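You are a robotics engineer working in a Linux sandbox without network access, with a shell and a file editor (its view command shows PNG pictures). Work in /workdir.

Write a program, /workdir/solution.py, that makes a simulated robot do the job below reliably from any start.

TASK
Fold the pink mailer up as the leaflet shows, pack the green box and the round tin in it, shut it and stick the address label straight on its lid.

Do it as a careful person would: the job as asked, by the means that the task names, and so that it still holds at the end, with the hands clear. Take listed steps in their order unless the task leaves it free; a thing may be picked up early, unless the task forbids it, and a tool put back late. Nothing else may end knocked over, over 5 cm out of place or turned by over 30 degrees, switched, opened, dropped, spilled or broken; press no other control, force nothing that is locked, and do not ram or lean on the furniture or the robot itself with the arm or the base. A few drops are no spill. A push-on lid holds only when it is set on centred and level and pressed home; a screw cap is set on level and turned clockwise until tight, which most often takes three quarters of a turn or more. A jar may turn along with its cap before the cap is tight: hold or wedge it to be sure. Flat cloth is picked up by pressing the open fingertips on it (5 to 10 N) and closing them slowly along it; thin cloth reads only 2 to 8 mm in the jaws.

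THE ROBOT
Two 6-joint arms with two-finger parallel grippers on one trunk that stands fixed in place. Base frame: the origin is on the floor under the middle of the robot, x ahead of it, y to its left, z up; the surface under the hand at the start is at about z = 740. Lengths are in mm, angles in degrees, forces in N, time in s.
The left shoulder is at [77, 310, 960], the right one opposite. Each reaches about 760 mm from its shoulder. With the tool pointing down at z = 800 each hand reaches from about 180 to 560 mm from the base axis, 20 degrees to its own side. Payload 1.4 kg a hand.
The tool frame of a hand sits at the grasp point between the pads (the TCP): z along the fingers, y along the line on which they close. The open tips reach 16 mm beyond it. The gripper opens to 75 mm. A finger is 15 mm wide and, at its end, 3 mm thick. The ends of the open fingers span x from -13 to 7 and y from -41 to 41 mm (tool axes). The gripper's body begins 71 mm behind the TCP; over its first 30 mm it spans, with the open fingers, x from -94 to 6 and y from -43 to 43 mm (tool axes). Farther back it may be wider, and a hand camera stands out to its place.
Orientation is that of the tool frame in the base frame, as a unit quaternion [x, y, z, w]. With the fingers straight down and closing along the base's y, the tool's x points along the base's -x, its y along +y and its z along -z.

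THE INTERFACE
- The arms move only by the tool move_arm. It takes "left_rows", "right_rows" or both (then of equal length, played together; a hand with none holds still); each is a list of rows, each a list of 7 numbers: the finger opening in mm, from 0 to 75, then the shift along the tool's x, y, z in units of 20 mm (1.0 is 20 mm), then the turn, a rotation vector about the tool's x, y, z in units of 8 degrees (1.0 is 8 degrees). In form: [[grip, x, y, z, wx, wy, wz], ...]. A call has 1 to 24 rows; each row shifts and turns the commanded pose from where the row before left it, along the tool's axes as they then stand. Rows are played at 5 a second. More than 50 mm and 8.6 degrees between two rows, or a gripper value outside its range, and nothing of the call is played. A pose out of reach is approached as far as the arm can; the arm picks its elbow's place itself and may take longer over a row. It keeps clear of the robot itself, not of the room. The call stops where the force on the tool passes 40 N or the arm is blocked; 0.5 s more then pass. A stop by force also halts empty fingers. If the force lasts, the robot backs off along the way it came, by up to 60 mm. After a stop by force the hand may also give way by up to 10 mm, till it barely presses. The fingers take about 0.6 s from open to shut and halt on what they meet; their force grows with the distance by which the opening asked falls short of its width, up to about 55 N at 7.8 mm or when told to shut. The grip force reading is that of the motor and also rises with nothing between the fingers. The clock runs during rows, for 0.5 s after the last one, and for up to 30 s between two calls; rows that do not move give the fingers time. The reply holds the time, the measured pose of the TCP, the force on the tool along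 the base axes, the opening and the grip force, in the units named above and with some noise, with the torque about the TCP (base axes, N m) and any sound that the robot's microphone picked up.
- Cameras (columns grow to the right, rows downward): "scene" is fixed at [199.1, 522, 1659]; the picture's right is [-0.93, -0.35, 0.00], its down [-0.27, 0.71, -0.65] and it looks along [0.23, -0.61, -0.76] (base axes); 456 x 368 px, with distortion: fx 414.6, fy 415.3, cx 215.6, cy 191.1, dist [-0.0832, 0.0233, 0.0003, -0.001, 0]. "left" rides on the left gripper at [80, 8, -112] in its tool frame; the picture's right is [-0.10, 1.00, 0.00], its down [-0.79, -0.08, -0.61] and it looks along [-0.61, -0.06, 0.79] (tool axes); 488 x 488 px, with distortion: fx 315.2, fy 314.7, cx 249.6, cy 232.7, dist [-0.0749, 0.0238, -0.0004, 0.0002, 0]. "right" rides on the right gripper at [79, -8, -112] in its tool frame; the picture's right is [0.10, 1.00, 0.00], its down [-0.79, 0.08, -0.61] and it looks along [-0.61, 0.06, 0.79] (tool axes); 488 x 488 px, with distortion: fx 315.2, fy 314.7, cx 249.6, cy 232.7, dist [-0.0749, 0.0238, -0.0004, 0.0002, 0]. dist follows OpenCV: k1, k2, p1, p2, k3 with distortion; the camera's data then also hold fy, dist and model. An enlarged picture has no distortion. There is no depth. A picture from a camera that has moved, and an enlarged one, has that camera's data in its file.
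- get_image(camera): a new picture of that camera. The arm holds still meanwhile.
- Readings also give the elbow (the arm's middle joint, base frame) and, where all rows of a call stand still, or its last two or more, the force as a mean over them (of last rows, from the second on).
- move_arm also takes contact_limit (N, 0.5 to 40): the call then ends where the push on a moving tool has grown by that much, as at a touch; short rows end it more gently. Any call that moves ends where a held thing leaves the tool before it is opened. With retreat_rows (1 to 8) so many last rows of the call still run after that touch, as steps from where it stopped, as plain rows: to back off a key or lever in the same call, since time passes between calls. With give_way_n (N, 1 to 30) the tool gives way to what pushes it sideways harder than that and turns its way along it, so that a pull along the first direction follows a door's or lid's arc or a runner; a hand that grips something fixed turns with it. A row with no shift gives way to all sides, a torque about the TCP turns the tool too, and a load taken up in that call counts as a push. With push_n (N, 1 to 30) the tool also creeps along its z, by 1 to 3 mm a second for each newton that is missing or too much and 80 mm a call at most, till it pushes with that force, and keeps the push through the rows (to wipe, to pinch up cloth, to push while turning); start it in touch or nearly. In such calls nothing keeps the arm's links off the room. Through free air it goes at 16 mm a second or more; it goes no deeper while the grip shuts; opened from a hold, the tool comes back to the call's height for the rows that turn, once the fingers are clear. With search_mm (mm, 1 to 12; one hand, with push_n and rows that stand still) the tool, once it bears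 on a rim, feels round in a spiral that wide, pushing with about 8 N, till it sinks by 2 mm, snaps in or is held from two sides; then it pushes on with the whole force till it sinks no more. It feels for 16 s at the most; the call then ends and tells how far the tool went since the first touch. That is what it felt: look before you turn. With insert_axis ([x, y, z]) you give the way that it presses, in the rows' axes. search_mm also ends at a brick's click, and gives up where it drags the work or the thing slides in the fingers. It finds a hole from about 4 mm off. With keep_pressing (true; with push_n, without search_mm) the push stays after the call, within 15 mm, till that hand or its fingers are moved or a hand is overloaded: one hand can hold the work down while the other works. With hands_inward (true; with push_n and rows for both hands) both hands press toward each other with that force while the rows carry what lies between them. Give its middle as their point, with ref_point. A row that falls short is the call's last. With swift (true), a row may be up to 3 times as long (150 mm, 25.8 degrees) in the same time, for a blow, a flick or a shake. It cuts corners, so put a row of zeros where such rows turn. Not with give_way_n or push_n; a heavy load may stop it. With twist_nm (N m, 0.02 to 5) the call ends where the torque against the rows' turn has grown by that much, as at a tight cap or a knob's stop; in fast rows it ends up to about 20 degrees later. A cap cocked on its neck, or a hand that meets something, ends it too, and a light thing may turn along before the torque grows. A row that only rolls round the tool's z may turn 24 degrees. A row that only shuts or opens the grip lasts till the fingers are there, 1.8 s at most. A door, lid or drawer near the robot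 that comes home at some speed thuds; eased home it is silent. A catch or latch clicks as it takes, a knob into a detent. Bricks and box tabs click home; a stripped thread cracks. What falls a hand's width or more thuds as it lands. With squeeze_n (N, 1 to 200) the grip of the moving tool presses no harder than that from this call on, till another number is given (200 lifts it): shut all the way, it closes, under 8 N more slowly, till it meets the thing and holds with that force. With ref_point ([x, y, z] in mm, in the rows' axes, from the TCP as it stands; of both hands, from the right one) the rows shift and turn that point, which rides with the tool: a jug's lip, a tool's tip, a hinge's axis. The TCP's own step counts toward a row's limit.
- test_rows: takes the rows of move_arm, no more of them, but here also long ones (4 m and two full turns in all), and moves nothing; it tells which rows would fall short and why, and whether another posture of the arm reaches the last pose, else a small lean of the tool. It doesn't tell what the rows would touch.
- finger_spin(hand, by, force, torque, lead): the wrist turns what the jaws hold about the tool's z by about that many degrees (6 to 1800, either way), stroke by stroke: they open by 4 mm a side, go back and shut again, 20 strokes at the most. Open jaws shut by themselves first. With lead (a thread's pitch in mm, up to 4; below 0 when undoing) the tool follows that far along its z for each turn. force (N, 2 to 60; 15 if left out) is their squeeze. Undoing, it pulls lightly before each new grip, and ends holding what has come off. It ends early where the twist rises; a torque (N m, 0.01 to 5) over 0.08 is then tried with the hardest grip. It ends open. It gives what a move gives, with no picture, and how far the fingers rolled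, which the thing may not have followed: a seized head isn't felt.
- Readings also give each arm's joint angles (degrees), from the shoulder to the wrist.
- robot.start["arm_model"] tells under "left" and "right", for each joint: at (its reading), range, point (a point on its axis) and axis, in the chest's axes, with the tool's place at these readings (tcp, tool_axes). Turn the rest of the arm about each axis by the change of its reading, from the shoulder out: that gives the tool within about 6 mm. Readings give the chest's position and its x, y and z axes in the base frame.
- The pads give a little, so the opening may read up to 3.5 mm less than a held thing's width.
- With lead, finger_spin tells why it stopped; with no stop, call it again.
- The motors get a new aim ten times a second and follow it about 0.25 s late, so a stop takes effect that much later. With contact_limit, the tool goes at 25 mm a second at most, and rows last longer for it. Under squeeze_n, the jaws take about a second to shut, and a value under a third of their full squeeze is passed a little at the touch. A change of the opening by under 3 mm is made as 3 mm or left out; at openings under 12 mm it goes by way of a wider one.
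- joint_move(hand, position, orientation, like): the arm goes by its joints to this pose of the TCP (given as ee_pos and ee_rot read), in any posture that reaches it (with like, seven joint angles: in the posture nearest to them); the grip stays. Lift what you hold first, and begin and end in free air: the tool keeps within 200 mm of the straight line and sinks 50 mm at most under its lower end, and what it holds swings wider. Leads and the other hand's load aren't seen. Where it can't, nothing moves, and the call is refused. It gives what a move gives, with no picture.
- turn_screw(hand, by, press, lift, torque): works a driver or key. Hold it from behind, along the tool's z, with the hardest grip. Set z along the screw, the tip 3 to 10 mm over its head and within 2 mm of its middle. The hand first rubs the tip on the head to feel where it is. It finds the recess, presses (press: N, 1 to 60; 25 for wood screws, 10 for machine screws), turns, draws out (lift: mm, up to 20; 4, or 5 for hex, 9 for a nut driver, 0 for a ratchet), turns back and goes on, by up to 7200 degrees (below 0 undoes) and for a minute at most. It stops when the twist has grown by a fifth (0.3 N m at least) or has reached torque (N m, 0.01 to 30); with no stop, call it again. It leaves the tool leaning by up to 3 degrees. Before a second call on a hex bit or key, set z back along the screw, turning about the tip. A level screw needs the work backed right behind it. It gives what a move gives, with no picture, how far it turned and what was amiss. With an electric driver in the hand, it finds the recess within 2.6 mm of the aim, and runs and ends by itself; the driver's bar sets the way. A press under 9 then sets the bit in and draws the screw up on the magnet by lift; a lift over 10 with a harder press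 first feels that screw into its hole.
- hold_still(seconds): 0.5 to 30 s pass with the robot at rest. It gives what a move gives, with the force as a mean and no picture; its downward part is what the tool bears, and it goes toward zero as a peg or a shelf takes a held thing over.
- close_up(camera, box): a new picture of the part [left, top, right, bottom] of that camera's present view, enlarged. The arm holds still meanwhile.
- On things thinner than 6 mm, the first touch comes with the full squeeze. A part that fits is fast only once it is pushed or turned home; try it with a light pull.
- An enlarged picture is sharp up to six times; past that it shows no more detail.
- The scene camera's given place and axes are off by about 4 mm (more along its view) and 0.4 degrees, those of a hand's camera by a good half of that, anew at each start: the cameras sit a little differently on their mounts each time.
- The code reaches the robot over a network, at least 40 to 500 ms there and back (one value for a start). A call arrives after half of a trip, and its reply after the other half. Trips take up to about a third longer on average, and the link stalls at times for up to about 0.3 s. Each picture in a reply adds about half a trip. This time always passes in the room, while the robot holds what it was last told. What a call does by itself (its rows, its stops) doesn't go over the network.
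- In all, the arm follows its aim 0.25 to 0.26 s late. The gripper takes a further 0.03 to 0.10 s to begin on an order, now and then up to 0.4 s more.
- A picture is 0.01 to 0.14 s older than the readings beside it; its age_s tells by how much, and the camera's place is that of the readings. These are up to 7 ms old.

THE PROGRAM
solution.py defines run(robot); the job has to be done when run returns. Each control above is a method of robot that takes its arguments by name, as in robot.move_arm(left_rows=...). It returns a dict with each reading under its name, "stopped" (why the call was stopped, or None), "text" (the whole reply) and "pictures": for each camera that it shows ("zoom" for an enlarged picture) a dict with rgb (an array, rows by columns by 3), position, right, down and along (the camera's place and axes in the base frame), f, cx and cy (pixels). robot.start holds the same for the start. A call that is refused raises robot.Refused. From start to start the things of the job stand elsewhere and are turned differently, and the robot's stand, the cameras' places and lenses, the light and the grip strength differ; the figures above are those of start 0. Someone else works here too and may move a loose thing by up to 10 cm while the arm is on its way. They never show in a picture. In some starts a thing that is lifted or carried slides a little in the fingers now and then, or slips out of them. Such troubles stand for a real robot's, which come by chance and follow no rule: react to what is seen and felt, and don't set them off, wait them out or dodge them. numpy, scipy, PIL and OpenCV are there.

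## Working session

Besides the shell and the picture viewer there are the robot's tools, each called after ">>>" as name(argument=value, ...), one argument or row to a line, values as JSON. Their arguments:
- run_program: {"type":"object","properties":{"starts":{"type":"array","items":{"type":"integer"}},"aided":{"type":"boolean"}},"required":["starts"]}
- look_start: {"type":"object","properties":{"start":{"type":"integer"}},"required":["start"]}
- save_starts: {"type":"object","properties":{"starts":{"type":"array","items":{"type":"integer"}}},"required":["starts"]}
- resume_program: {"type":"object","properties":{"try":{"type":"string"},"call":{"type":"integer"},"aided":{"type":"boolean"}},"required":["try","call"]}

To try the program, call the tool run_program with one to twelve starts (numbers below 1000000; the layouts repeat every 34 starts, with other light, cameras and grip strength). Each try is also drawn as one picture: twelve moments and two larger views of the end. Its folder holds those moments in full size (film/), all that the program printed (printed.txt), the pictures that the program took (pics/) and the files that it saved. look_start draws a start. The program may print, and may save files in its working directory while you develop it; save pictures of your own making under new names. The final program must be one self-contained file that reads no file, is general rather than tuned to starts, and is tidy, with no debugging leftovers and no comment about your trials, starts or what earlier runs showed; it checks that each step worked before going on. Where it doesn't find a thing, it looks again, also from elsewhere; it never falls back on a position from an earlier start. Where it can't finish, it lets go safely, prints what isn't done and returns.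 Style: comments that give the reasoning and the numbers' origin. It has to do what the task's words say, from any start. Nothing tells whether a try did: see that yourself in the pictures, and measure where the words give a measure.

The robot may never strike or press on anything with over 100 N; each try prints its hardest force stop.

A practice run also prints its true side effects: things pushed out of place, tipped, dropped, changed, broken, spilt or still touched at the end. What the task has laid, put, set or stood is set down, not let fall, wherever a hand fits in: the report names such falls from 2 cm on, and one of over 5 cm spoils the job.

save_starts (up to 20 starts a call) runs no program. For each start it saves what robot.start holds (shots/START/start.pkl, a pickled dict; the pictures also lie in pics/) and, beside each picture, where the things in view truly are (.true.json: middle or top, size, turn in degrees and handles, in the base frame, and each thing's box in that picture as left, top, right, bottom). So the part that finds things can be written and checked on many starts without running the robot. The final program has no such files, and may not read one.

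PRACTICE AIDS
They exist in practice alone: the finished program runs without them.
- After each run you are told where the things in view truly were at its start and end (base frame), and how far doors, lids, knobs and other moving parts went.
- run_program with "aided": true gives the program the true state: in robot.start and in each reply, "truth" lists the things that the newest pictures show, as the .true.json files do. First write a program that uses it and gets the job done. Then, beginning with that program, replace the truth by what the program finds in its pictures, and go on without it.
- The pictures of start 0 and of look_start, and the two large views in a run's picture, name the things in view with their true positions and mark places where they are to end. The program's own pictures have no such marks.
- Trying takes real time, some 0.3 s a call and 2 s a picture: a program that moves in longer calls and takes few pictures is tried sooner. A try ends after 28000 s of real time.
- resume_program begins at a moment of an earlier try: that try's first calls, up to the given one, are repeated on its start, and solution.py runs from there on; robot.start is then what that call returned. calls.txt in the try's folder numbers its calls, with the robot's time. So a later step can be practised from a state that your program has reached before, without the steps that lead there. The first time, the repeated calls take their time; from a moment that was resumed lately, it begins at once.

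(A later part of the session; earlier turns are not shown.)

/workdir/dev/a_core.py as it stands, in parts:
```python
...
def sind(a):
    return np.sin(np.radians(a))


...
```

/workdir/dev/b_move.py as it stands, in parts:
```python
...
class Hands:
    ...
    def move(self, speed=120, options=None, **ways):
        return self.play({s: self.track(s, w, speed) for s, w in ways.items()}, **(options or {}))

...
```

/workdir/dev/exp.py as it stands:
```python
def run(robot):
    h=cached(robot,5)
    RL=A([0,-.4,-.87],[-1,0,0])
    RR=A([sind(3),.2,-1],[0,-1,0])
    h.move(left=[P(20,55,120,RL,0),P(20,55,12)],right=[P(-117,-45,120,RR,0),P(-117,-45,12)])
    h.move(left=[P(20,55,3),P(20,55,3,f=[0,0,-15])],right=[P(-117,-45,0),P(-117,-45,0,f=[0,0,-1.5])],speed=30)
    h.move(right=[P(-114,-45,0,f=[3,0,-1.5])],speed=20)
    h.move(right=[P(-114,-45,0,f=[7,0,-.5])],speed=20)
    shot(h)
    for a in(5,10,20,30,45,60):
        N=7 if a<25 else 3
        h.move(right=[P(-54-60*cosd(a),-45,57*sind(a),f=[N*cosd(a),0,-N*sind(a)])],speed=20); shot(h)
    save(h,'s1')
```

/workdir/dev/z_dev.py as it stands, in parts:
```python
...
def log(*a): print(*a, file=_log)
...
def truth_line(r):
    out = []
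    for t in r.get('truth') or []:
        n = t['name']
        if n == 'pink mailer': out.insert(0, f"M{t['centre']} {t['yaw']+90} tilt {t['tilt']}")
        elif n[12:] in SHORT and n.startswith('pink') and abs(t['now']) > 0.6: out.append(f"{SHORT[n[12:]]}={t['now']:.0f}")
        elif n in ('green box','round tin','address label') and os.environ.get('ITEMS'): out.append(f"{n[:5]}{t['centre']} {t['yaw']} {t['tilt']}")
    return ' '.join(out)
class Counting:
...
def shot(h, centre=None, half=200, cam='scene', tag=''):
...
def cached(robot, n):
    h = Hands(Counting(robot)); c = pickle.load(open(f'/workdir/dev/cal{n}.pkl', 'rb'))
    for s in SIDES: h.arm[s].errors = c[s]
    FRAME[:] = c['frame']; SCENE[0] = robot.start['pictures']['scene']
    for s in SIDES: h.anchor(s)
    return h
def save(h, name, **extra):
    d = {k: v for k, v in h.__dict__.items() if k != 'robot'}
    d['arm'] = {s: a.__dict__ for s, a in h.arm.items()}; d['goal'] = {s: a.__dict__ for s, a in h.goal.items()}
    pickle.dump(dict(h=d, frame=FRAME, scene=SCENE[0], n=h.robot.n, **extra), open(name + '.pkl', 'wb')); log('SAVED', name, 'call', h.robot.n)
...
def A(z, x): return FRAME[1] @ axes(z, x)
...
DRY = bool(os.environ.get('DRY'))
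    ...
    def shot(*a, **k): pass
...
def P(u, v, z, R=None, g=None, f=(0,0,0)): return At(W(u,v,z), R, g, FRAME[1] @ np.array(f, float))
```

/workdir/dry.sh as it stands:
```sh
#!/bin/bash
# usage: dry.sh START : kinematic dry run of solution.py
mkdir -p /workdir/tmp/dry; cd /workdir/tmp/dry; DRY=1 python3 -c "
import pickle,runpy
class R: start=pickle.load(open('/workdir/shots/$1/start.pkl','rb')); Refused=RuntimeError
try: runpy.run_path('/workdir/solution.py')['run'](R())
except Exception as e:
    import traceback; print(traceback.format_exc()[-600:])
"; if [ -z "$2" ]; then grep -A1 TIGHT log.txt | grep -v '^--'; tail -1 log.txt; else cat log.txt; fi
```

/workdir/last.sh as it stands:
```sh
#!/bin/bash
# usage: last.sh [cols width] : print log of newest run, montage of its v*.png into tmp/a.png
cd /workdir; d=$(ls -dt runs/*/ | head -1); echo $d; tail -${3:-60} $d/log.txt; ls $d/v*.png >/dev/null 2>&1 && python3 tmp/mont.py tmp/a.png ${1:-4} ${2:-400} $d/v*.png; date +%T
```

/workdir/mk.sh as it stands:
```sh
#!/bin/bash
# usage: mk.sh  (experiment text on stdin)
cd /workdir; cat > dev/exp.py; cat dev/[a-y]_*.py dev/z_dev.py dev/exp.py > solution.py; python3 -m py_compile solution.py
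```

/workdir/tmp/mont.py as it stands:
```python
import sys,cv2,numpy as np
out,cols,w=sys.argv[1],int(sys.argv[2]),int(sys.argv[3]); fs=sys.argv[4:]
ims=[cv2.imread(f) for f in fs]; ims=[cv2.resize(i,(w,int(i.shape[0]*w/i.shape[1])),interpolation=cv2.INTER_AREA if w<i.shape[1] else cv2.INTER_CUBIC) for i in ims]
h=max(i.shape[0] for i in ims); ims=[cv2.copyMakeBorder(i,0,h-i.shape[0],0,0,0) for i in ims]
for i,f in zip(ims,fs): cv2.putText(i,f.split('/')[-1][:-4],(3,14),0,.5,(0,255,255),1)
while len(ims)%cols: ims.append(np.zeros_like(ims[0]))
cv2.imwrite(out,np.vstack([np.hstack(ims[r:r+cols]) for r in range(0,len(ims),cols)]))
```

```bash
cd /workdir; cat >> dev/z_dev.py <<'E'
def tipshot(h, side, half=60, tag=''):
    if DRY: return
    r = h.robot.close_up(camera=side, box=[249-half, 185-half, 249+half, 185+half]); cv2.imwrite(f'v{h.robot.n:03d}{tag}.png', r['pictures']['zoom']['rgb'][..., ::-1]); log(f'#{h.robot.n} shot', truth_line(r))
E
./mk.sh <<'E'
def run(robot):
    h=cached(robot,5)
    RL=A([-.4,0,-.87],[-1,0,0])
    RR=A([sind(4),0,-1],[0,-1,0])
    h.move(left=[P(0,0,120,RL,70),P(0,-10,12)],right=[P(-117,-120,120,RR,0),P(-117,-20,60),P(-117,-20,12)])
    h.move(left=[P(0,-10,3),P(0,-10,3,f=[0,0,-20])],right=[P(-117,-20,0),P(-117,-20,0,f=[0,0,-1.5])],speed=30)
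    h.move(right=[P(-114,-20,0,f=[2,0,-1.5])],speed=20); tipshot(h,'right')
    h.move(right=[P(-114,-20,0,f=[6,0,-2])],speed=20); tipshot(h,'right')
    for f in(-1,0,1,2,3):
        h.move(right=[P(-114,-20,0,f=[6,0,f])],speed=20); tipshot(h,'right')
    shot(h)
    save(h,'s1')
E
./dry.sh 5
```

```text
,P(0,-10,12)],right=[P(-117,-120,120,RR,0),P(-117,-20,60),P(-117,-20,12)])
    ~~~~~~^^^^^^^^^^^^^^^^^^^^^^^^^^^^^^^^^^^^^^^^^^^^^^^^^^^^^^^^^^^^^^^^^^^^^^^^^^^^^^^^^^^^^^^^^^^^^^^^^
  File "/workdir/solution.py", line 236, in move
    return self.play({s: self.track(s, w, speed) for s, w in ways.items()}, **(options or {}))
                         ~~~~~~~~~~^^^^^^^^^^^^^
  File "/workdir/solution.py", line 203, in track
    raise Failed(f"the {side} arm cannot reach {np.round(at.tip)} ({np.round(q)})")
<run_path>.Failed: the left arm cannot reach [316. -25. 898.] ([45. 52. 48. 88. 78. 46.])
```

>>> run_program(
  starts=[5],
  aided=true,
)

```text
start 5: the program crashed; ended at 2 s after 2 calls; force stops 0; side effects: none; picture: runs/014_start5/film.png
truly, at the start (base frame, mm): pink mailer middle [338.0, -79.0, 741.0], turned -88.0 degrees; green box middle [502.0, 187.0, 749.0], turned -137.0 degrees; pink mailer inside top [342.0, -79.0, 743.0], turned -88.0 degrees; round tin middle [325.0, 218.0, 748.0], turned -100.0 degrees; address label middle [443.0, -295.0, 815.0], turned -103.0 degrees; pink mailer left front ear middle [252.0, 26.0, 741.0], turned to -0.0 degrees (shut 90.0, open 0.0); pink mailer left wall top middle [332.0, 70.0, 741.0], turned to 0.0 degrees (shut 90.0, open 0.0); pink mailer left inner wall middle [331.0, 102.0, 741.0], turned to 0.0 degrees (shut 90.0, open 0.0); pink mailer left outer wall middle [333.0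, 38.0, 741.0], turned to -0.0 degrees (shut 90.0, open 0.0); pink mailer right front ear middle [260.0, -191.0, 741.0], turned to -0.0 degrees (shut 90.0, open 0.0); pink mailer right outer wall middle [342.0, -197.0, 741.0], turned to -0.0 degrees (shut 90.0, open 0.0); pink mailer front wall middle [255.0, -82.0, 741.0], turned to 0.0 degrees (shut 90.0, open 0.0); pink mailer right wall top middle [343.0, -229.0, 741.0], turned to 0.0 degrees (shut 90.0, open 0.0); pink mailer left back ear middle [415.0, 32.0, 741.0], turned to 0.0 degrees (shut 90.0, open 0.0); pink mailer right inner wall middle [344.0, -261.0, 741.0], turned to 0.0 degrees (shut 90.0, open 0.0); pink mailer right back ear middle [423.0, -185.0, 741.0], turned to 0.0 degrees (shut 90.0, open 0.0)
truly, at the end (base frame, mm): pink mailer middle [338.0, -79.0, 741.0], turned -88.0 degrees; green box middle [502.0, 187.0, 749.0], turned -137.0 degrees; pink mailer inside top [342.0, -79.0, 743.0], turned -88.0 degrees; round tin middle [325.0, 218.0, 748.0], turned -100.0 degrees; address label middle [443.0, -295.0, 815.0], turned -103.0 degrees; pink mailer left front ear middle [252.0, 26.0, 741.0], turned to -0.0 degrees (shut 90.0, open 0.0); pink mailer left wall top middle [332.0, 70.0, 741.0], turned to 0.0 degrees (shut 90.0, open 0.0); pink mailer left inner wall middle [331.0, 102.0, 741.0], turned to 0.0 degrees (shut 90.0, open 0.0); pink mailer left outer wall middle [333.0, 38.0, 741.0], turned to -0.0 degrees (shut 90.0, open 0.0); pink mailer right front ear middle [260.0, -191.0, 741.0], turned to -0.0 degrees (shut 90.0, open 0.0); pink mailer right outer wall middle [342.0, -197.0, 741.0], turned to -0.0 degrees (shut 90.0, open 0.0); pink mailer front wall middle [255.0, -82.0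, 741.0], turned to 0.0 degrees (shut 90.0, open 0.0); pink mailer right wall top middle [343.0, -229.0, 741.0], turned to 0.0 degrees (shut 90.0, open 0.0); pink mailer left back ear middle [415.0, 32.0, 741.0], turned to 0.0 degrees (shut 90.0, open 0.0); pink mailer right inner wall middle [344.0, -261.0, 741.0], turned to 0.0 degrees (shut 90.0, open 0.0); pink mailer right back ear middle [423.0, -185.0, 741.0], turned to 0.0 degrees (shut 90.0, open 0.0)
truly, parts that move: pink mailer left front ear turns from 90 (shut) to 0 (open) degrees: -0 at the start, -0 to -0 on the way, -0 at the end; pink mailer left wall top turns from 90 (shut) to 0 (open) degrees: 0 at the start, 0 to 0 on the way, 0 at the end; pink mailer left inner wall turns from 90 (shut) to 0 (open) degrees: 0 at the start, 0 to 0 on the way, 0 at the end; pink mailer left outer wall turns from 90 (shut) to 0 (open) degrees: -0 at the start, -0 to -0 on the way, -0 at the end; pink mailer right front ear turns from 90 (shut) to 0 (open) degrees: -0 at the start, -0 to -0 on the way, -0 at the end; pink mailer right outer wall turns from 90 (shut) to 0 (open) degrees: -0 at the start, -0 to -0 on the way, -0 at the end; pink mailer front wall turns from 90 (shut) to 0 (open) degrees: 0 at the start, 0 to 0 on the way, 0 at the end; pink mailer right wall top turns from 90 (shut) to 0 (open) degrees: 0 at the start, 0 to 0 on the way, 0 at the end
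Traceback (most recent call last):
  File "solution.py", line 374, in run
    h.move(left=[P(0,0,120,RL,70),P(0,-10,12)],right=[P(-117,-120,120,RR,0),P(-117,-20,60),P(-117,-20,12)])
    ~~~~~~^^^^^^^^^^^^^^^^^^^^^^^^^^^^^^^^^^^^^^^^^^^^^^^^^^^^^^^^^^^^^^^^^^^^^^^^^^^^^^^^^^^^^^^^^^^^^^^^^
  File "solution.py", line 236, in move
    return self.play({s: self.track(s, w, speed) for s, w in ways.items()}, **(options or {}))
                         ~~~~~~~~~~^^^^^^^^^^^^^
  File "solution.py", line 203, in track
    raise Failed(f"the {side} arm cannot reach {np.round(at.tip)} ({np.round(q)})")
<run_path>.Failed: the left arm cannot reach [316. -25. 898.] ([45. 52. 48. 88. 78. 46.])
```

```bash
cd /workdir; ./last.sh 4 360
```

```text
runs/014_start5/
10:40:20
```

View /workdir/tmp/a.png

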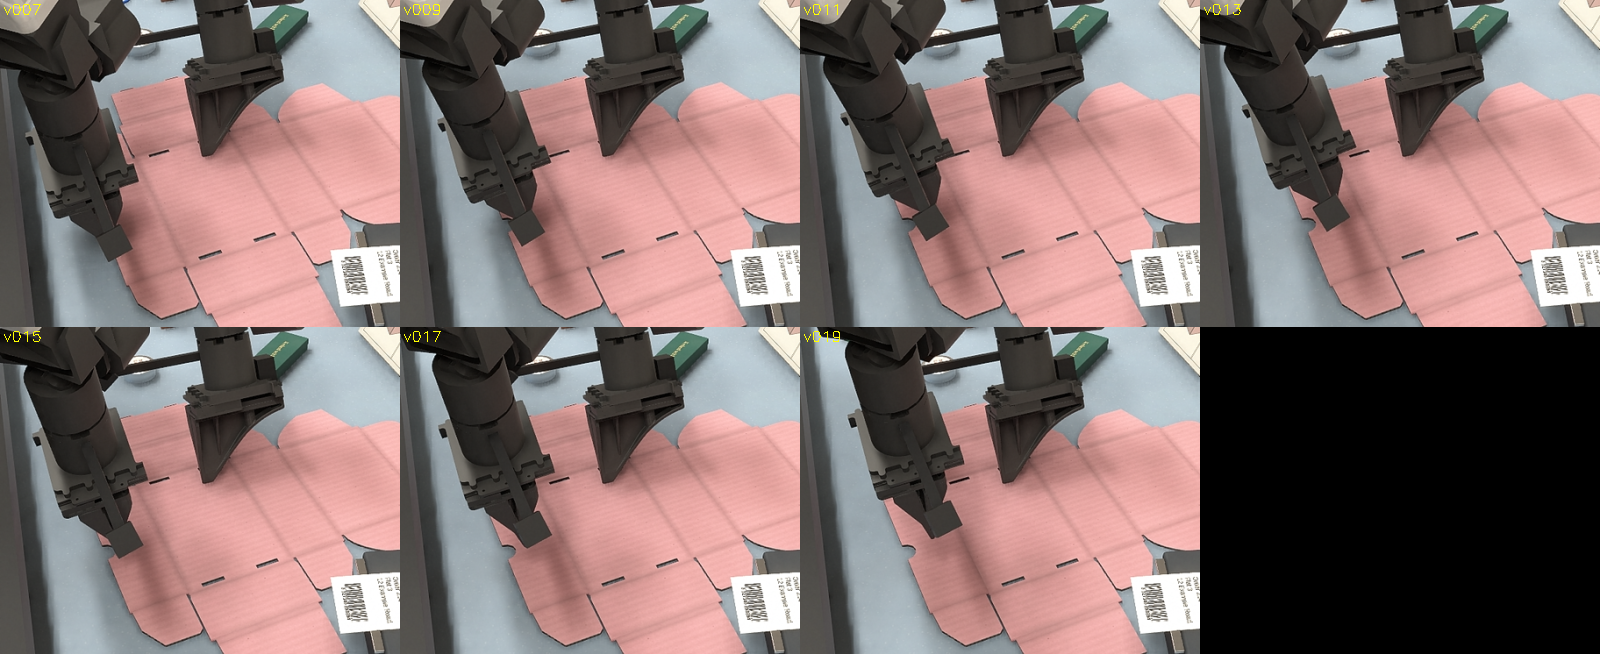

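```bash
cd /workdir; ls; ls dev tmp runs; cat dev/a_core.py
```

```text
__pycache__
dev
dry.sh
last.sh
mk.sh
pics
runs
shots
solution.py
start0
tmp
dev:
a_core.py
b_move.py
base0.py
c_shape.py
cal14.pkl
cal5.pkl
exp.py
kin0.py
vis0.py
z_dev.py

runs:
003_start10
004_start14
005_start14
005_start5
006_start5
007_start5
008_start5
009_start5
010_start5
011_start5
012_start5
013_start5
014_start5

tmp:
a.png
b.png
cal.py
dry
e.py
fit.py
geo.py
m0.png
m1.png
m2.png
maps.py
mkcal.py
mont.py
rect.png
rect.py
res14.pkl
res5.pkl
s0.png
t.py
tab.py
import cv2
import numpy as np
from scipy.ndimage import map_coordinates
from scipy.optimize import least_squares
from scipy.spatial.transform import Rotation

SIDES = ("left", "right")
UP = np.array([0.0, 0.0, 1.0])
DOWN = np.diag([-1.0, 1.0, -1.0])  # fingers straight down, closing along y
TIP = 16.0  # the fingertips reach this far beyond the TCP


class Failed(Exception):
    """A step that cannot be finished; the text says what is left undone."""


def vec(*x):
    return np.array(x, float)


def unit(v):
    v = np.asarray(v, float)
    return v / np.linalg.norm(v, axis=-1, keepdims=True)


def cross(a, b):
    a, b = np.asarray(a, float), np.asarray(b, float)
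    return a[..., [1, 2, 0]] * b[..., [2, 0, 1]] - a[..., [2, 0, 1]] * b[..., [1, 2, 0]]


def turn(rotvec):
    """Rotation matrix of a rotation vector in degrees."""
    return cv2.Rodrigues(np.radians(np.asarray(rotvec, float)))[0]


def turn_of(R):
    return Rotation.from_matrix(R).as_rotvec(degrees=True)


def rx(a):
    return turn([a, 0, 0])


def ry(a):
    return turn([0, a, 0])


def rz(a):
    return turn([0, 0, a])


def sind(a):
    return np.sin(np.radians(a))


def cosd(a):
    return np.cos(np.radians(a))


def axes(z, x):
    """Tool orientation with the fingers along z and the camera's side as near to x as can be."""
    z = unit(z)
    x = unit(np.asarray(x, float) - np.dot(x, z) * z)
    return np.array([x, cross(z, x), z]).T


def blend(a, b, f):
    """The pose (point, orientation) that lies the share f of the way from a to b."""
    return a[0] + (b[0] - a[0]) * f, a[1] @ turn(turn_of(a[1].T @ b[1]) * f)


class Arm:
    """One arm's kinematics: as the motors read it, and as it truly stands."""

    USED = [0, 1, 3, 4, 5, 6]  # the third of the seven listed joints does not move
    # The errors that calibration finds, with the spread expected of each: joint zeros (degrees),
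    # sag (degrees per N m of gravity), play towards the side that gravity pulls to (degrees),
    # the mount's tilt and shift, and the camera's turn and shift on the gripper.
    SPREAD = np.r_[[1.5] * 3, [3.5] * 3, 0.01, 0.06, 0.1, 0.15, 0.15, 0.01, [0.03] * 3, [0.1] * 3,
                   0.4, 0.5, 0.1, [10.0] * 3, [0.25] * 3, [2.0] * 3]
    USUAL = np.r_[[0.0] * 6, 0.0, 0.03, 0.05, 0.25, 0.2, 0.0, [0.0] * 3, [0.1] * 3,
                  0.0, -0.7, 0.0, [0.0] * 9]

    def __init__(self, start, side):
        model, chest = start["arm_model"][side], np.array(start["chest position"], float)
        self.side = side
        self.at = np.array(model["at"])[self.USED]
        self.range = np.array(model["range"])[self.USED]
        self.points = np.array(model["point"])[self.USED] + chest
        self.axes = unit(np.array(model["axis"])[self.USED])
        self.tcp = np.array(model["tcp"]) + chest
        self.tool = Rotation.from_matrix(np.array(model["tool_axes"]).T).as_matrix()
        self.errors = self.USUAL.copy()

    def chain(self, q):
        """TCP, tool axes, and each joint's point and axis at the joint readings q."""
        R, t, points, dirs = np.eye(3), np.zeros(3), [], []
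        for point, axis, angle in zip(self.points, self.axes, q - self.at):
            points.append(R @ point + t)
            dirs.append(R @ axis)
            R = R @ turn(axis * angle)
            t = points[-1] - R @ point
        return R @ self.tcp + t, R @ self.tool, np.array(points), np.array(dirs)

    def gravity(self, q):
        """Joint torques (N m) of rough link masses; calibration scales them."""
        p, R, P, A = self.chain(q)
        at = np.array([P[0], (P[1] + P[2]) / 2, (P[2] + P[3]) / 2, (P[3] + P[4]) / 2, P[5],
                       p + R @ [-38, 0, -100]])
        weight = 9.81e-3 * vec(0, 1.3, 1.0, 0.45, 0.4, 0.7)
        lever = np.cumsum((at * weight[:, None])[::-1], 0)[::-1] - P * np.cumsum(weight[::-1])[::-1, None]
        return (A * cross(lever, -UP)).sum(1)

    def real(self, q, errors=None, load=None):
        """Like chain, with the calibrated errors."""
        e = self.errors if errors is None else errors
        load = self.gravity(q) if load is None else load
        p, R, P, A = self.chain(q + e[:6] + e[6:12] * load + e[12:18] * np.tanh(load / 0.05))
        Q = turn(e[18:21])
        t = self.points[0] + e[21:24] - Q @ self.points[0]
        return Q @ p + t, Q @ R, P @ Q.T + t, A @ Q.T

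    def solve(self, p, R, q, real=True):
        """Joint readings near q for this TCP pose, and their margin to the stops (< 0: no reach)."""
        for _ in range(40):
            p1, R1, P, A = self.real(q) if real else self.chain(q)
            miss = np.r_[p - p1, 200 * np.radians(turn_of(R @ R1.T))]
            if np.abs(miss).max() < 0.05:
                break
            J = np.vstack([cross(A, p1 - P).T, 200 * A.T])
            step = np.degrees(np.linalg.solve(J.T @ J + 25 * np.eye(6), J.T @ miss))
            q = q + step * min(1.0, 20 / np.abs(step).max())
        if np.abs(miss).max() > 0.5:
            return q, -np.abs(miss).max()
        return q, min((q - self.range[:, 0]).min(), (self.range[:, 1] - q).min())
```

```bash
cd /workdir; cat dev/b_move.py dev/c_shape.py dev/z_dev.py; cat dev/exp.py; cat mk.sh dry.sh last.sh
```

```text
# Joint stiffness (N m per radian), from the joints' lag under a measured push.
STIFFNESS = vec(80, 80, 80, 10, 10, 10)


def tip_of(p, R):
    return p + TIP * R[:, 2]


class At:
    """A point of a hand's way: the middle between the fingertips, the tool's axes, the opening
    and the force that the fingertips are to exert. Axes and opening stay if left out."""

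    def __init__(self, tip, R=None, grip=None, push=(0, 0, 0)):
        self.tip, self.R, self.grip, self.push = np.array(tip, float), R, grip, np.array(push, float)


class Hands:
    """Moves both hands in true (calibrated) coordinates."""

    def __init__(self, robot):
        self.robot = robot
        self.reply = robot.start
        self.arm = {s: Arm(robot.start, s) for s in SIDES}
        self.aim = {s: self.joints(s) for s in SIDES}  # the joint angles last commanded
        self.goal = {s: At(*self.pose(s), self.width(s)) for s in SIDES}  # what they stand for

    def joints(self, side):
        return np.array(self.reply[side + "_joint angles"])[Arm.USED]

    def pose(self, side):
        p, R = self.arm[side].real(self.joints(side))[:2]
        return tip_of(p, R), R

    def force(self, side):
        return np.array(self.reply[side + "_contact_force"], float)

    def width(self, side):
        return float(self.reply[side + "_width"])

    def anchor(self, side):
        """Rows are steps from the last command, which is unknown at first and after a stop;
        a joint move to where the hand stands makes it known again."""
        q = self.joints(side)
        p, R = self.arm[side].chain(q)[:2]
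        self.aim[side], self.goal[side] = q, At(*self.pose(side), self.goal[side].grip)
        self.reply = self.robot.joint_move(hand=side, position=p.tolist(),
                                           orientation=Rotation.from_matrix(R).as_quat().tolist(),
                                           like=np.insert(q, 2, 0.0).tolist())

    def track(self, side, way, speed):
        """One (command, joints at rest, way point) for each row along a list of At."""
        arm, here, out = self.arm[side], self.goal[side], []
        q = self.aim[side]
        for goal in way:
            R = here.R if goal.R is None else goal.R
            grip = here.grip if goal.grip is None else goal.grip
            # A newton moves the command by up to 7 mm, so the push is ramped as well.
            steps = max(np.linalg.norm(goal.tip - here.tip) / (0.2 * speed), 1,
                        np.linalg.norm(turn_of(here.R.T @ R)) / 7, np.linalg.norm(goal.push - here.push) / 2.5)
            n = int(np.ceil(steps - 1e-3))
            for f in np.arange(1, n + 1) / n:
                at = At(*blend((here.tip, here.R), (goal.tip, R), f), here.grip + (grip - here.grip) * f,
                        here.push + (goal.push - here.push) * f)
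                q, margin = arm.solve(at.tip - TIP * at.R[:, 2], at.R, q)
                if margin < 0.5:
                    raise Failed(f"the {side} arm cannot reach {np.round(at.tip)} ({np.round(q)})")
                P, A = arm.real(q)[2:]
                lead = np.degrees(cross(A, at.tip - P) @ at.push / 1000 / STIFFNESS)
                out.append((q + lead, q, at))
            here = at
        return out

    def play(self, tracks, **options):
        """Plays the tracks of one or both hands together. Returns why it was stopped, or None."""
        length = max(len(t) for t in tracks.values())
        tracks = {s: t + [t[-1]] * (length - len(t)) for s, t in tracks.items()}
        for first in range(0, length, 24):
            rows = {}
            for side, track in tracks.items():
                p0, R0 = self.arm[side].chain(self.aim[side])[:2]
                rows[side + "_rows"] = []
                for aim, _, at in track[first:first + 24]:
                    p, R = self.arm[side].chain(aim)[:2]
                    rows[side + "_rows"].append([float(at.grip), *(R0.T @ (p - p0) / 20), *(turn_of(R0.T @ R) / 8)])
                    p0, R0 = p, R
                self.aim[side], self.goal[side] = aim, at
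            # Swift rows may be longer, which a push's ramp on top of a full step needs.
            swift = any(np.linalg.norm(r[1:4]) > 2.45 or np.linalg.norm(r[4:]) > 1.06 for t in rows.values() for r in t)
            self.reply = self.robot.move_arm(**rows, **options, **({"swift": True} if swift else {}))
            self.trace(tracks)
            why = self.reply["stopped"] or ("out of reach" if "out of reach" in self.reply["text"] else None)
            if why:
                for side in tracks:
                    self.anchor(side)
                return why
        return None

    def move(self, speed=120, options=None, **ways):
        return self.play({s: self.track(s, w, speed) for s, w in ways.items()}, **(options or {}))

    def trace(self, sides):
        pass


def hand_spheres(opening):
    """The gripper as spheres (x, y, z, radius) in tool axes, from its given size and its outline."""
    out = []
    for z, back, thick in ((12, -7, 3), (4, -14, 4), (-6, -23, 5.5), (-18, -33, 8), (-30, -44, 12),
                           (-43, -58, 17), (-57, -90, 23)):
        r = max(thick / 2, 2.5)
        for x in np.linspace(6 - r, back + r, int((6 - back) / max(1.6 * r, 9)) + 1):
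            out += [(x, s * (opening + thick) / 2, z, r) for s in (-1, 1)]
    out += [(x, y, -77, 11) for x in np.linspace(-84, -4, 5) for y in np.linspace(-33, 33, 4)]
    out += [(-44, 0, z, 30) for z in (-105, -130, -155, -180)] + [(-84, 0, -97, 15)]
    out += [(x, 0, -122, 7) for x in (0, 15, 30, 45, 60)] + [(88, 0, -120, 17)]
    return np.array(out, float)


def arm_spheres(arm, q, opening, real=True):
    """Spheres (x, y, z, radius) of the hand, wrist and forearm in the base frame."""
    p, R, P, A = arm.real(q) if real else arm.chain(q)
    hand = hand_spheres(opening)
    hand[:, :3] = hand[:, :3] @ R.T + p
    wrist = p + R @ [-44, 0, -167]
    out = unit(P[4] - wrist)
    out = A[4] * np.sign(A[4] @ out)
    across = unit(cross(A[2], P[3] - P[2]))
    across *= np.sign(across[2]) or 1
    links = [(*(wrist + out * d), 34) for d in (50, 68)]
    links += [(*((wrist + out * 55) * (1 - f) + (P[3] + out * 25) * f), 26) for f in (0.5, 0.9)]
    links += [(*(P[3] + A[3] * d), 34) for d in (-12, 12)]
    links += [(*(P[2] * (1 - f) + P[3] * f + across * 45 * (1 - f)), 36) for f in np.linspace(0.1, 0.85, 6)]
    return np.vstack([hand, links])


def sphere_gap(a, b):
    return (np.linalg.norm(a[:, None, :3] - b[None, :, :3], axis=2) - a[:, 3, None] - b[None, :, 3]).min()


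def body_gap(spheres):
    """Gap to the robot's own stand: solid for x < 155 and z < 852, as test_rows reports it."""
    d = spheres[:, [0, 2]] - [155, 852]
    return (np.linalg.norm(np.maximum(d, 0), axis=1) + np.minimum(d.max(1), 0) - spheres[:, 3]).min()


# ---------------------------------------------------------------- development aids
import pickle, os, json, sys, traceback
np.set_printoptions(precision=1, suppress=True, linewidth=220)
_log = open('log.txt', 'w', buffering=1)
def log(*a): print(*a, file=_log)
SHORT = {'front wall':'F','back wall':'B','lid':'lid','tuck flap':'tuck'}
for _s in ('left','right'):
    for _n,_k in (('front ear','fe'),('back ear','be'),('outer wall','o'),('wall top','t'),('inner wall','i'),('lid wing','w')): SHORT[f'{_s} {_n}'] = _s[0].upper()+_k
def truth_line(r):
    out = []
    for t in r.get('truth') or []:
        n = t['name']
        if n == 'pink mailer': out.insert(0, f"M{t['centre']} {t['yaw']+90} tilt {t['tilt']}")
        elif n[12:] in SHORT and n.startswith('pink') and abs(t['now']) > 0.6: out.append(f"{SHORT[n[12:]]}={t['now']:.0f}")
        elif n in ('green box','round tin','address label') and os.environ.get('ITEMS'): out.append(f"{n[:5]}{t['centre']} {t['yaw']} {t['tilt']}")
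    return ' '.join(out)
class Counting:
    def __init__(s, robot, n=0): s._r = robot; s.n = n; s.start = robot.start; s.Refused = robot.Refused; s.truth = None
    def __getattr__(s, k):
        f = getattr(s._r, k)
        def g(**kw):
            r = f(**kw); s.n += 1
            if r.get('truth'): s.truth = r['truth']
            for line in r['text'].split('\n'):
                if k in ('move_arm','joint_move','hold_still') and not line.startswith(('t:','left_','right_','left joints','right joints','chest')): log('    !', line[:230])
            return r
        return g
FRAME = [np.zeros(3), np.eye(3)]
def _trace(self, sides):
    o, M = FRAME
    for s in sides:
        p = self.pose(s)[0]; a = self.goal[s].tip
        log(f"#{self.robot.n} {self.reply['t']} {s[0].upper()} at {M.T@(p-o)} d {M.T@(p-a)} F {M.T@self.force(s)}{' w %.1f'%self.width(s) if self.width(s) else ''}", self.reply['stopped'] or '')
Hands.trace = _trace
def shot(h, centre=None, half=200, cam='scene', tag=''):
    sc = h.robot.start.get('pictures', {}).get('scene') or SCENE[0]
    if cam == 'scene':
        d = np.array([sc['right'], sc['down'], sc['along']]) @ ((FRAME[0] + [0,0,40] if centre is None else centre) - sc['position'])
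        x, y, w = sc['cx'] + sc['f']*d[0]/d[2], sc['cy'] + sc['f']*d[1]/d[2], sc['f']*half/d[2]
        r = h.robot.close_up(camera='scene', box=[max(0,x-w), max(0,y-w*.8), min(455,x+w), min(367,y+w*.8)]); p = r['pictures']['zoom']
    else:
        r = h.robot.get_image(camera=cam); p = r['pictures'][cam]
    cv2.imwrite(f'v{h.robot.n:03d}{tag}.png', p['rgb'][..., ::-1])
    log(f'#{h.robot.n} shot {tag}', truth_line(r))
    return r
SCENE = [None]
def cached(robot, n):
    h = Hands(Counting(robot)); c = pickle.load(open(f'/workdir/dev/cal{n}.pkl', 'rb'))
    for s in SIDES: h.arm[s].errors = c[s]
    FRAME[:] = c['frame']; SCENE[0] = robot.start['pictures']['scene']
    for s in SIDES: h.anchor(s)
    return h
def save(h, name, **extra):
    d = {k: v for k, v in h.__dict__.items() if k != 'robot'}
    d['arm'] = {s: a.__dict__ for s, a in h.arm.items()}; d['goal'] = {s: a.__dict__ for s, a in h.goal.items()}
    pickle.dump(dict(h=d, frame=FRAME, scene=SCENE[0], n=h.robot.n, **extra), open(name + '.pkl', 'wb')); log('SAVED', name, 'call', h.robot.n)
def load(robot, path):
    c = pickle.load(open('/workdir/runs/' + path + '.pkl', 'rb')); h = Hands.__new__(Hands); h.__dict__.update(c['h']); h.robot = Counting(robot, c['n'])
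    h.arm = {}; h.goal = {s: At(**d) for s, d in c['h']['goal'].items()}
    for s in SIDES: h.arm[s] = Arm.__new__(Arm); h.arm[s].__dict__.update(c['h']['arm'][s])
    FRAME[:] = c['frame']; SCENE[0] = c['scene']
    return h, c
def W(u, v, z): return FRAME[0] + FRAME[1] @ [u, v, z]
def A(z, x): return FRAME[1] @ axes(z, x)
_play = Hands.play
def play_checked(self, tracks, **options):
    n = max(len(t) for t in tracks.values()); worst = [99, 99, 999]
    for k in sorted(set(range(0, n, 2)) | {n-1}):
        st = {s: (tracks[s][min(k, len(tracks[s])-1)] if s in tracks else (self.aim[s], self.aim[s], self.goal[s])) for s in SIDES}
        S = {s: arm_spheres(self.arm[s], st[s][0], st[s][2].grip, real=False) for s in SIDES}
        worst[0] = min(worst[0], *[body_gap(S[s]) for s in tracks]); worst[1] = min(worst[1], sphere_gap(S['left'], S['right']))
    if worst[0] < 14 or worst[1] < 12: log('    TIGHT body %.0f arms %.0f' % tuple(worst[:2]))
    if DRY:
        for s in tracks:
            self.aim[s], q, self.goal[s] = tracks[s][-1]; self.reply = dict(self.reply); self.reply[s+'_joint angles'] = np.insert(q, 2, 0)
        self.robot.n += 1; log('#%d' % self.robot.n, *[f'{s[0]} {FRAME[1].T@(self.goal[s].tip-FRAME[0])} q {self.aim[s].round()}' for s in tracks]); return None
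    return _play(self, tracks, **options)
Hands.play = play_checked
DRY = bool(os.environ.get('DRY'))
if DRY:
    def shot(*a, **k): pass
    def _anchor(self, side): self.aim[side] = self.joints(side); self.goal[side] = At(*self.pose(side), self.goal[side].grip)
    Hands.anchor = _anchor
def P(u, v, z, R=None, g=None, f=(0,0,0)): return At(W(u,v,z), R, g, FRAME[1] @ np.array(f, float))
def tipshot(h, side, half=60, tag=''):
    if DRY: return
    r = h.robot.close_up(camera=side, box=[249-half, 185-half, 249+half, 185+half]); cv2.imwrite(f'v{h.robot.n:03d}{tag}.png', r['pictures']['zoom']['rgb'][..., ::-1]); log(f'#{h.robot.n} shot', truth_line(r))
def run(robot):
    h=cached(robot,5)
    RL=A([-.4,0,-.87],[-1,0,0])
    RR=A([sind(4),0,-1],[0,-1,0])
    h.move(left=[P(0,0,120,RL,70),P(0,-10,12)],right=[P(-117,-120,120,RR,0),P(-117,-20,60),P(-117,-20,12)])
    h.move(left=[P(0,-10,3),P(0,-10,3,f=[0,0,-20])],right=[P(-117,-20,0),P(-117,-20,0,f=[0,0,-1.5])],speed=30)
    h.move(right=[P(-114,-20,0,f=[2,0,-1.5])],speed=20); tipshot(h,'right')
    h.move(right=[P(-114,-20,0,f=[6,0,-2])],speed=20); tipshot(h,'right')
    for f in(-1,0,1,2,3):
        h.move(right=[P(-114,-20,0,f=[6,0,f])],speed=20); tipshot(h,'right')
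    shot(h)
    save(h,'s1')
#!/bin/bash
# usage: mk.sh  (experiment text on stdin)
cd /workdir; cat > dev/exp.py; cat dev/[a-y]_*.py dev/z_dev.py dev/exp.py > solution.py; python3 -m py_compile solution.py
#!/bin/bash
# usage: dry.sh START : kinematic dry run of solution.py
mkdir -p /workdir/tmp/dry; cd /workdir/tmp/dry; DRY=1 python3 -c "
import pickle,runpy
class R: start=pickle.load(open('/workdir/shots/$1/start.pkl','rb')); Refused=RuntimeError
try: runpy.run_path('/workdir/solution.py')['run'](R())
except Exception as e:
    import traceback; print(traceback.format_exc()[-600:])
"; if [ -z "$2" ]; then grep -A1 TIGHT log.txt | grep -v '^--'; tail -1 log.txt; else cat log.txt; fi
#!/bin/bash
# usage: last.sh [cols width] : print log of newest run, montage of its v*.png into tmp/a.png
cd /workdir; d=$(ls -dt runs/*/ | head -1); echo $d; tail -${3:-60} $d/log.txt; ls $d/v*.png >/dev/null 2>&1 && python3 tmp/mont.py tmp/a.png ${1:-4} ${2:-400} $d/v*.png; date +%T
```

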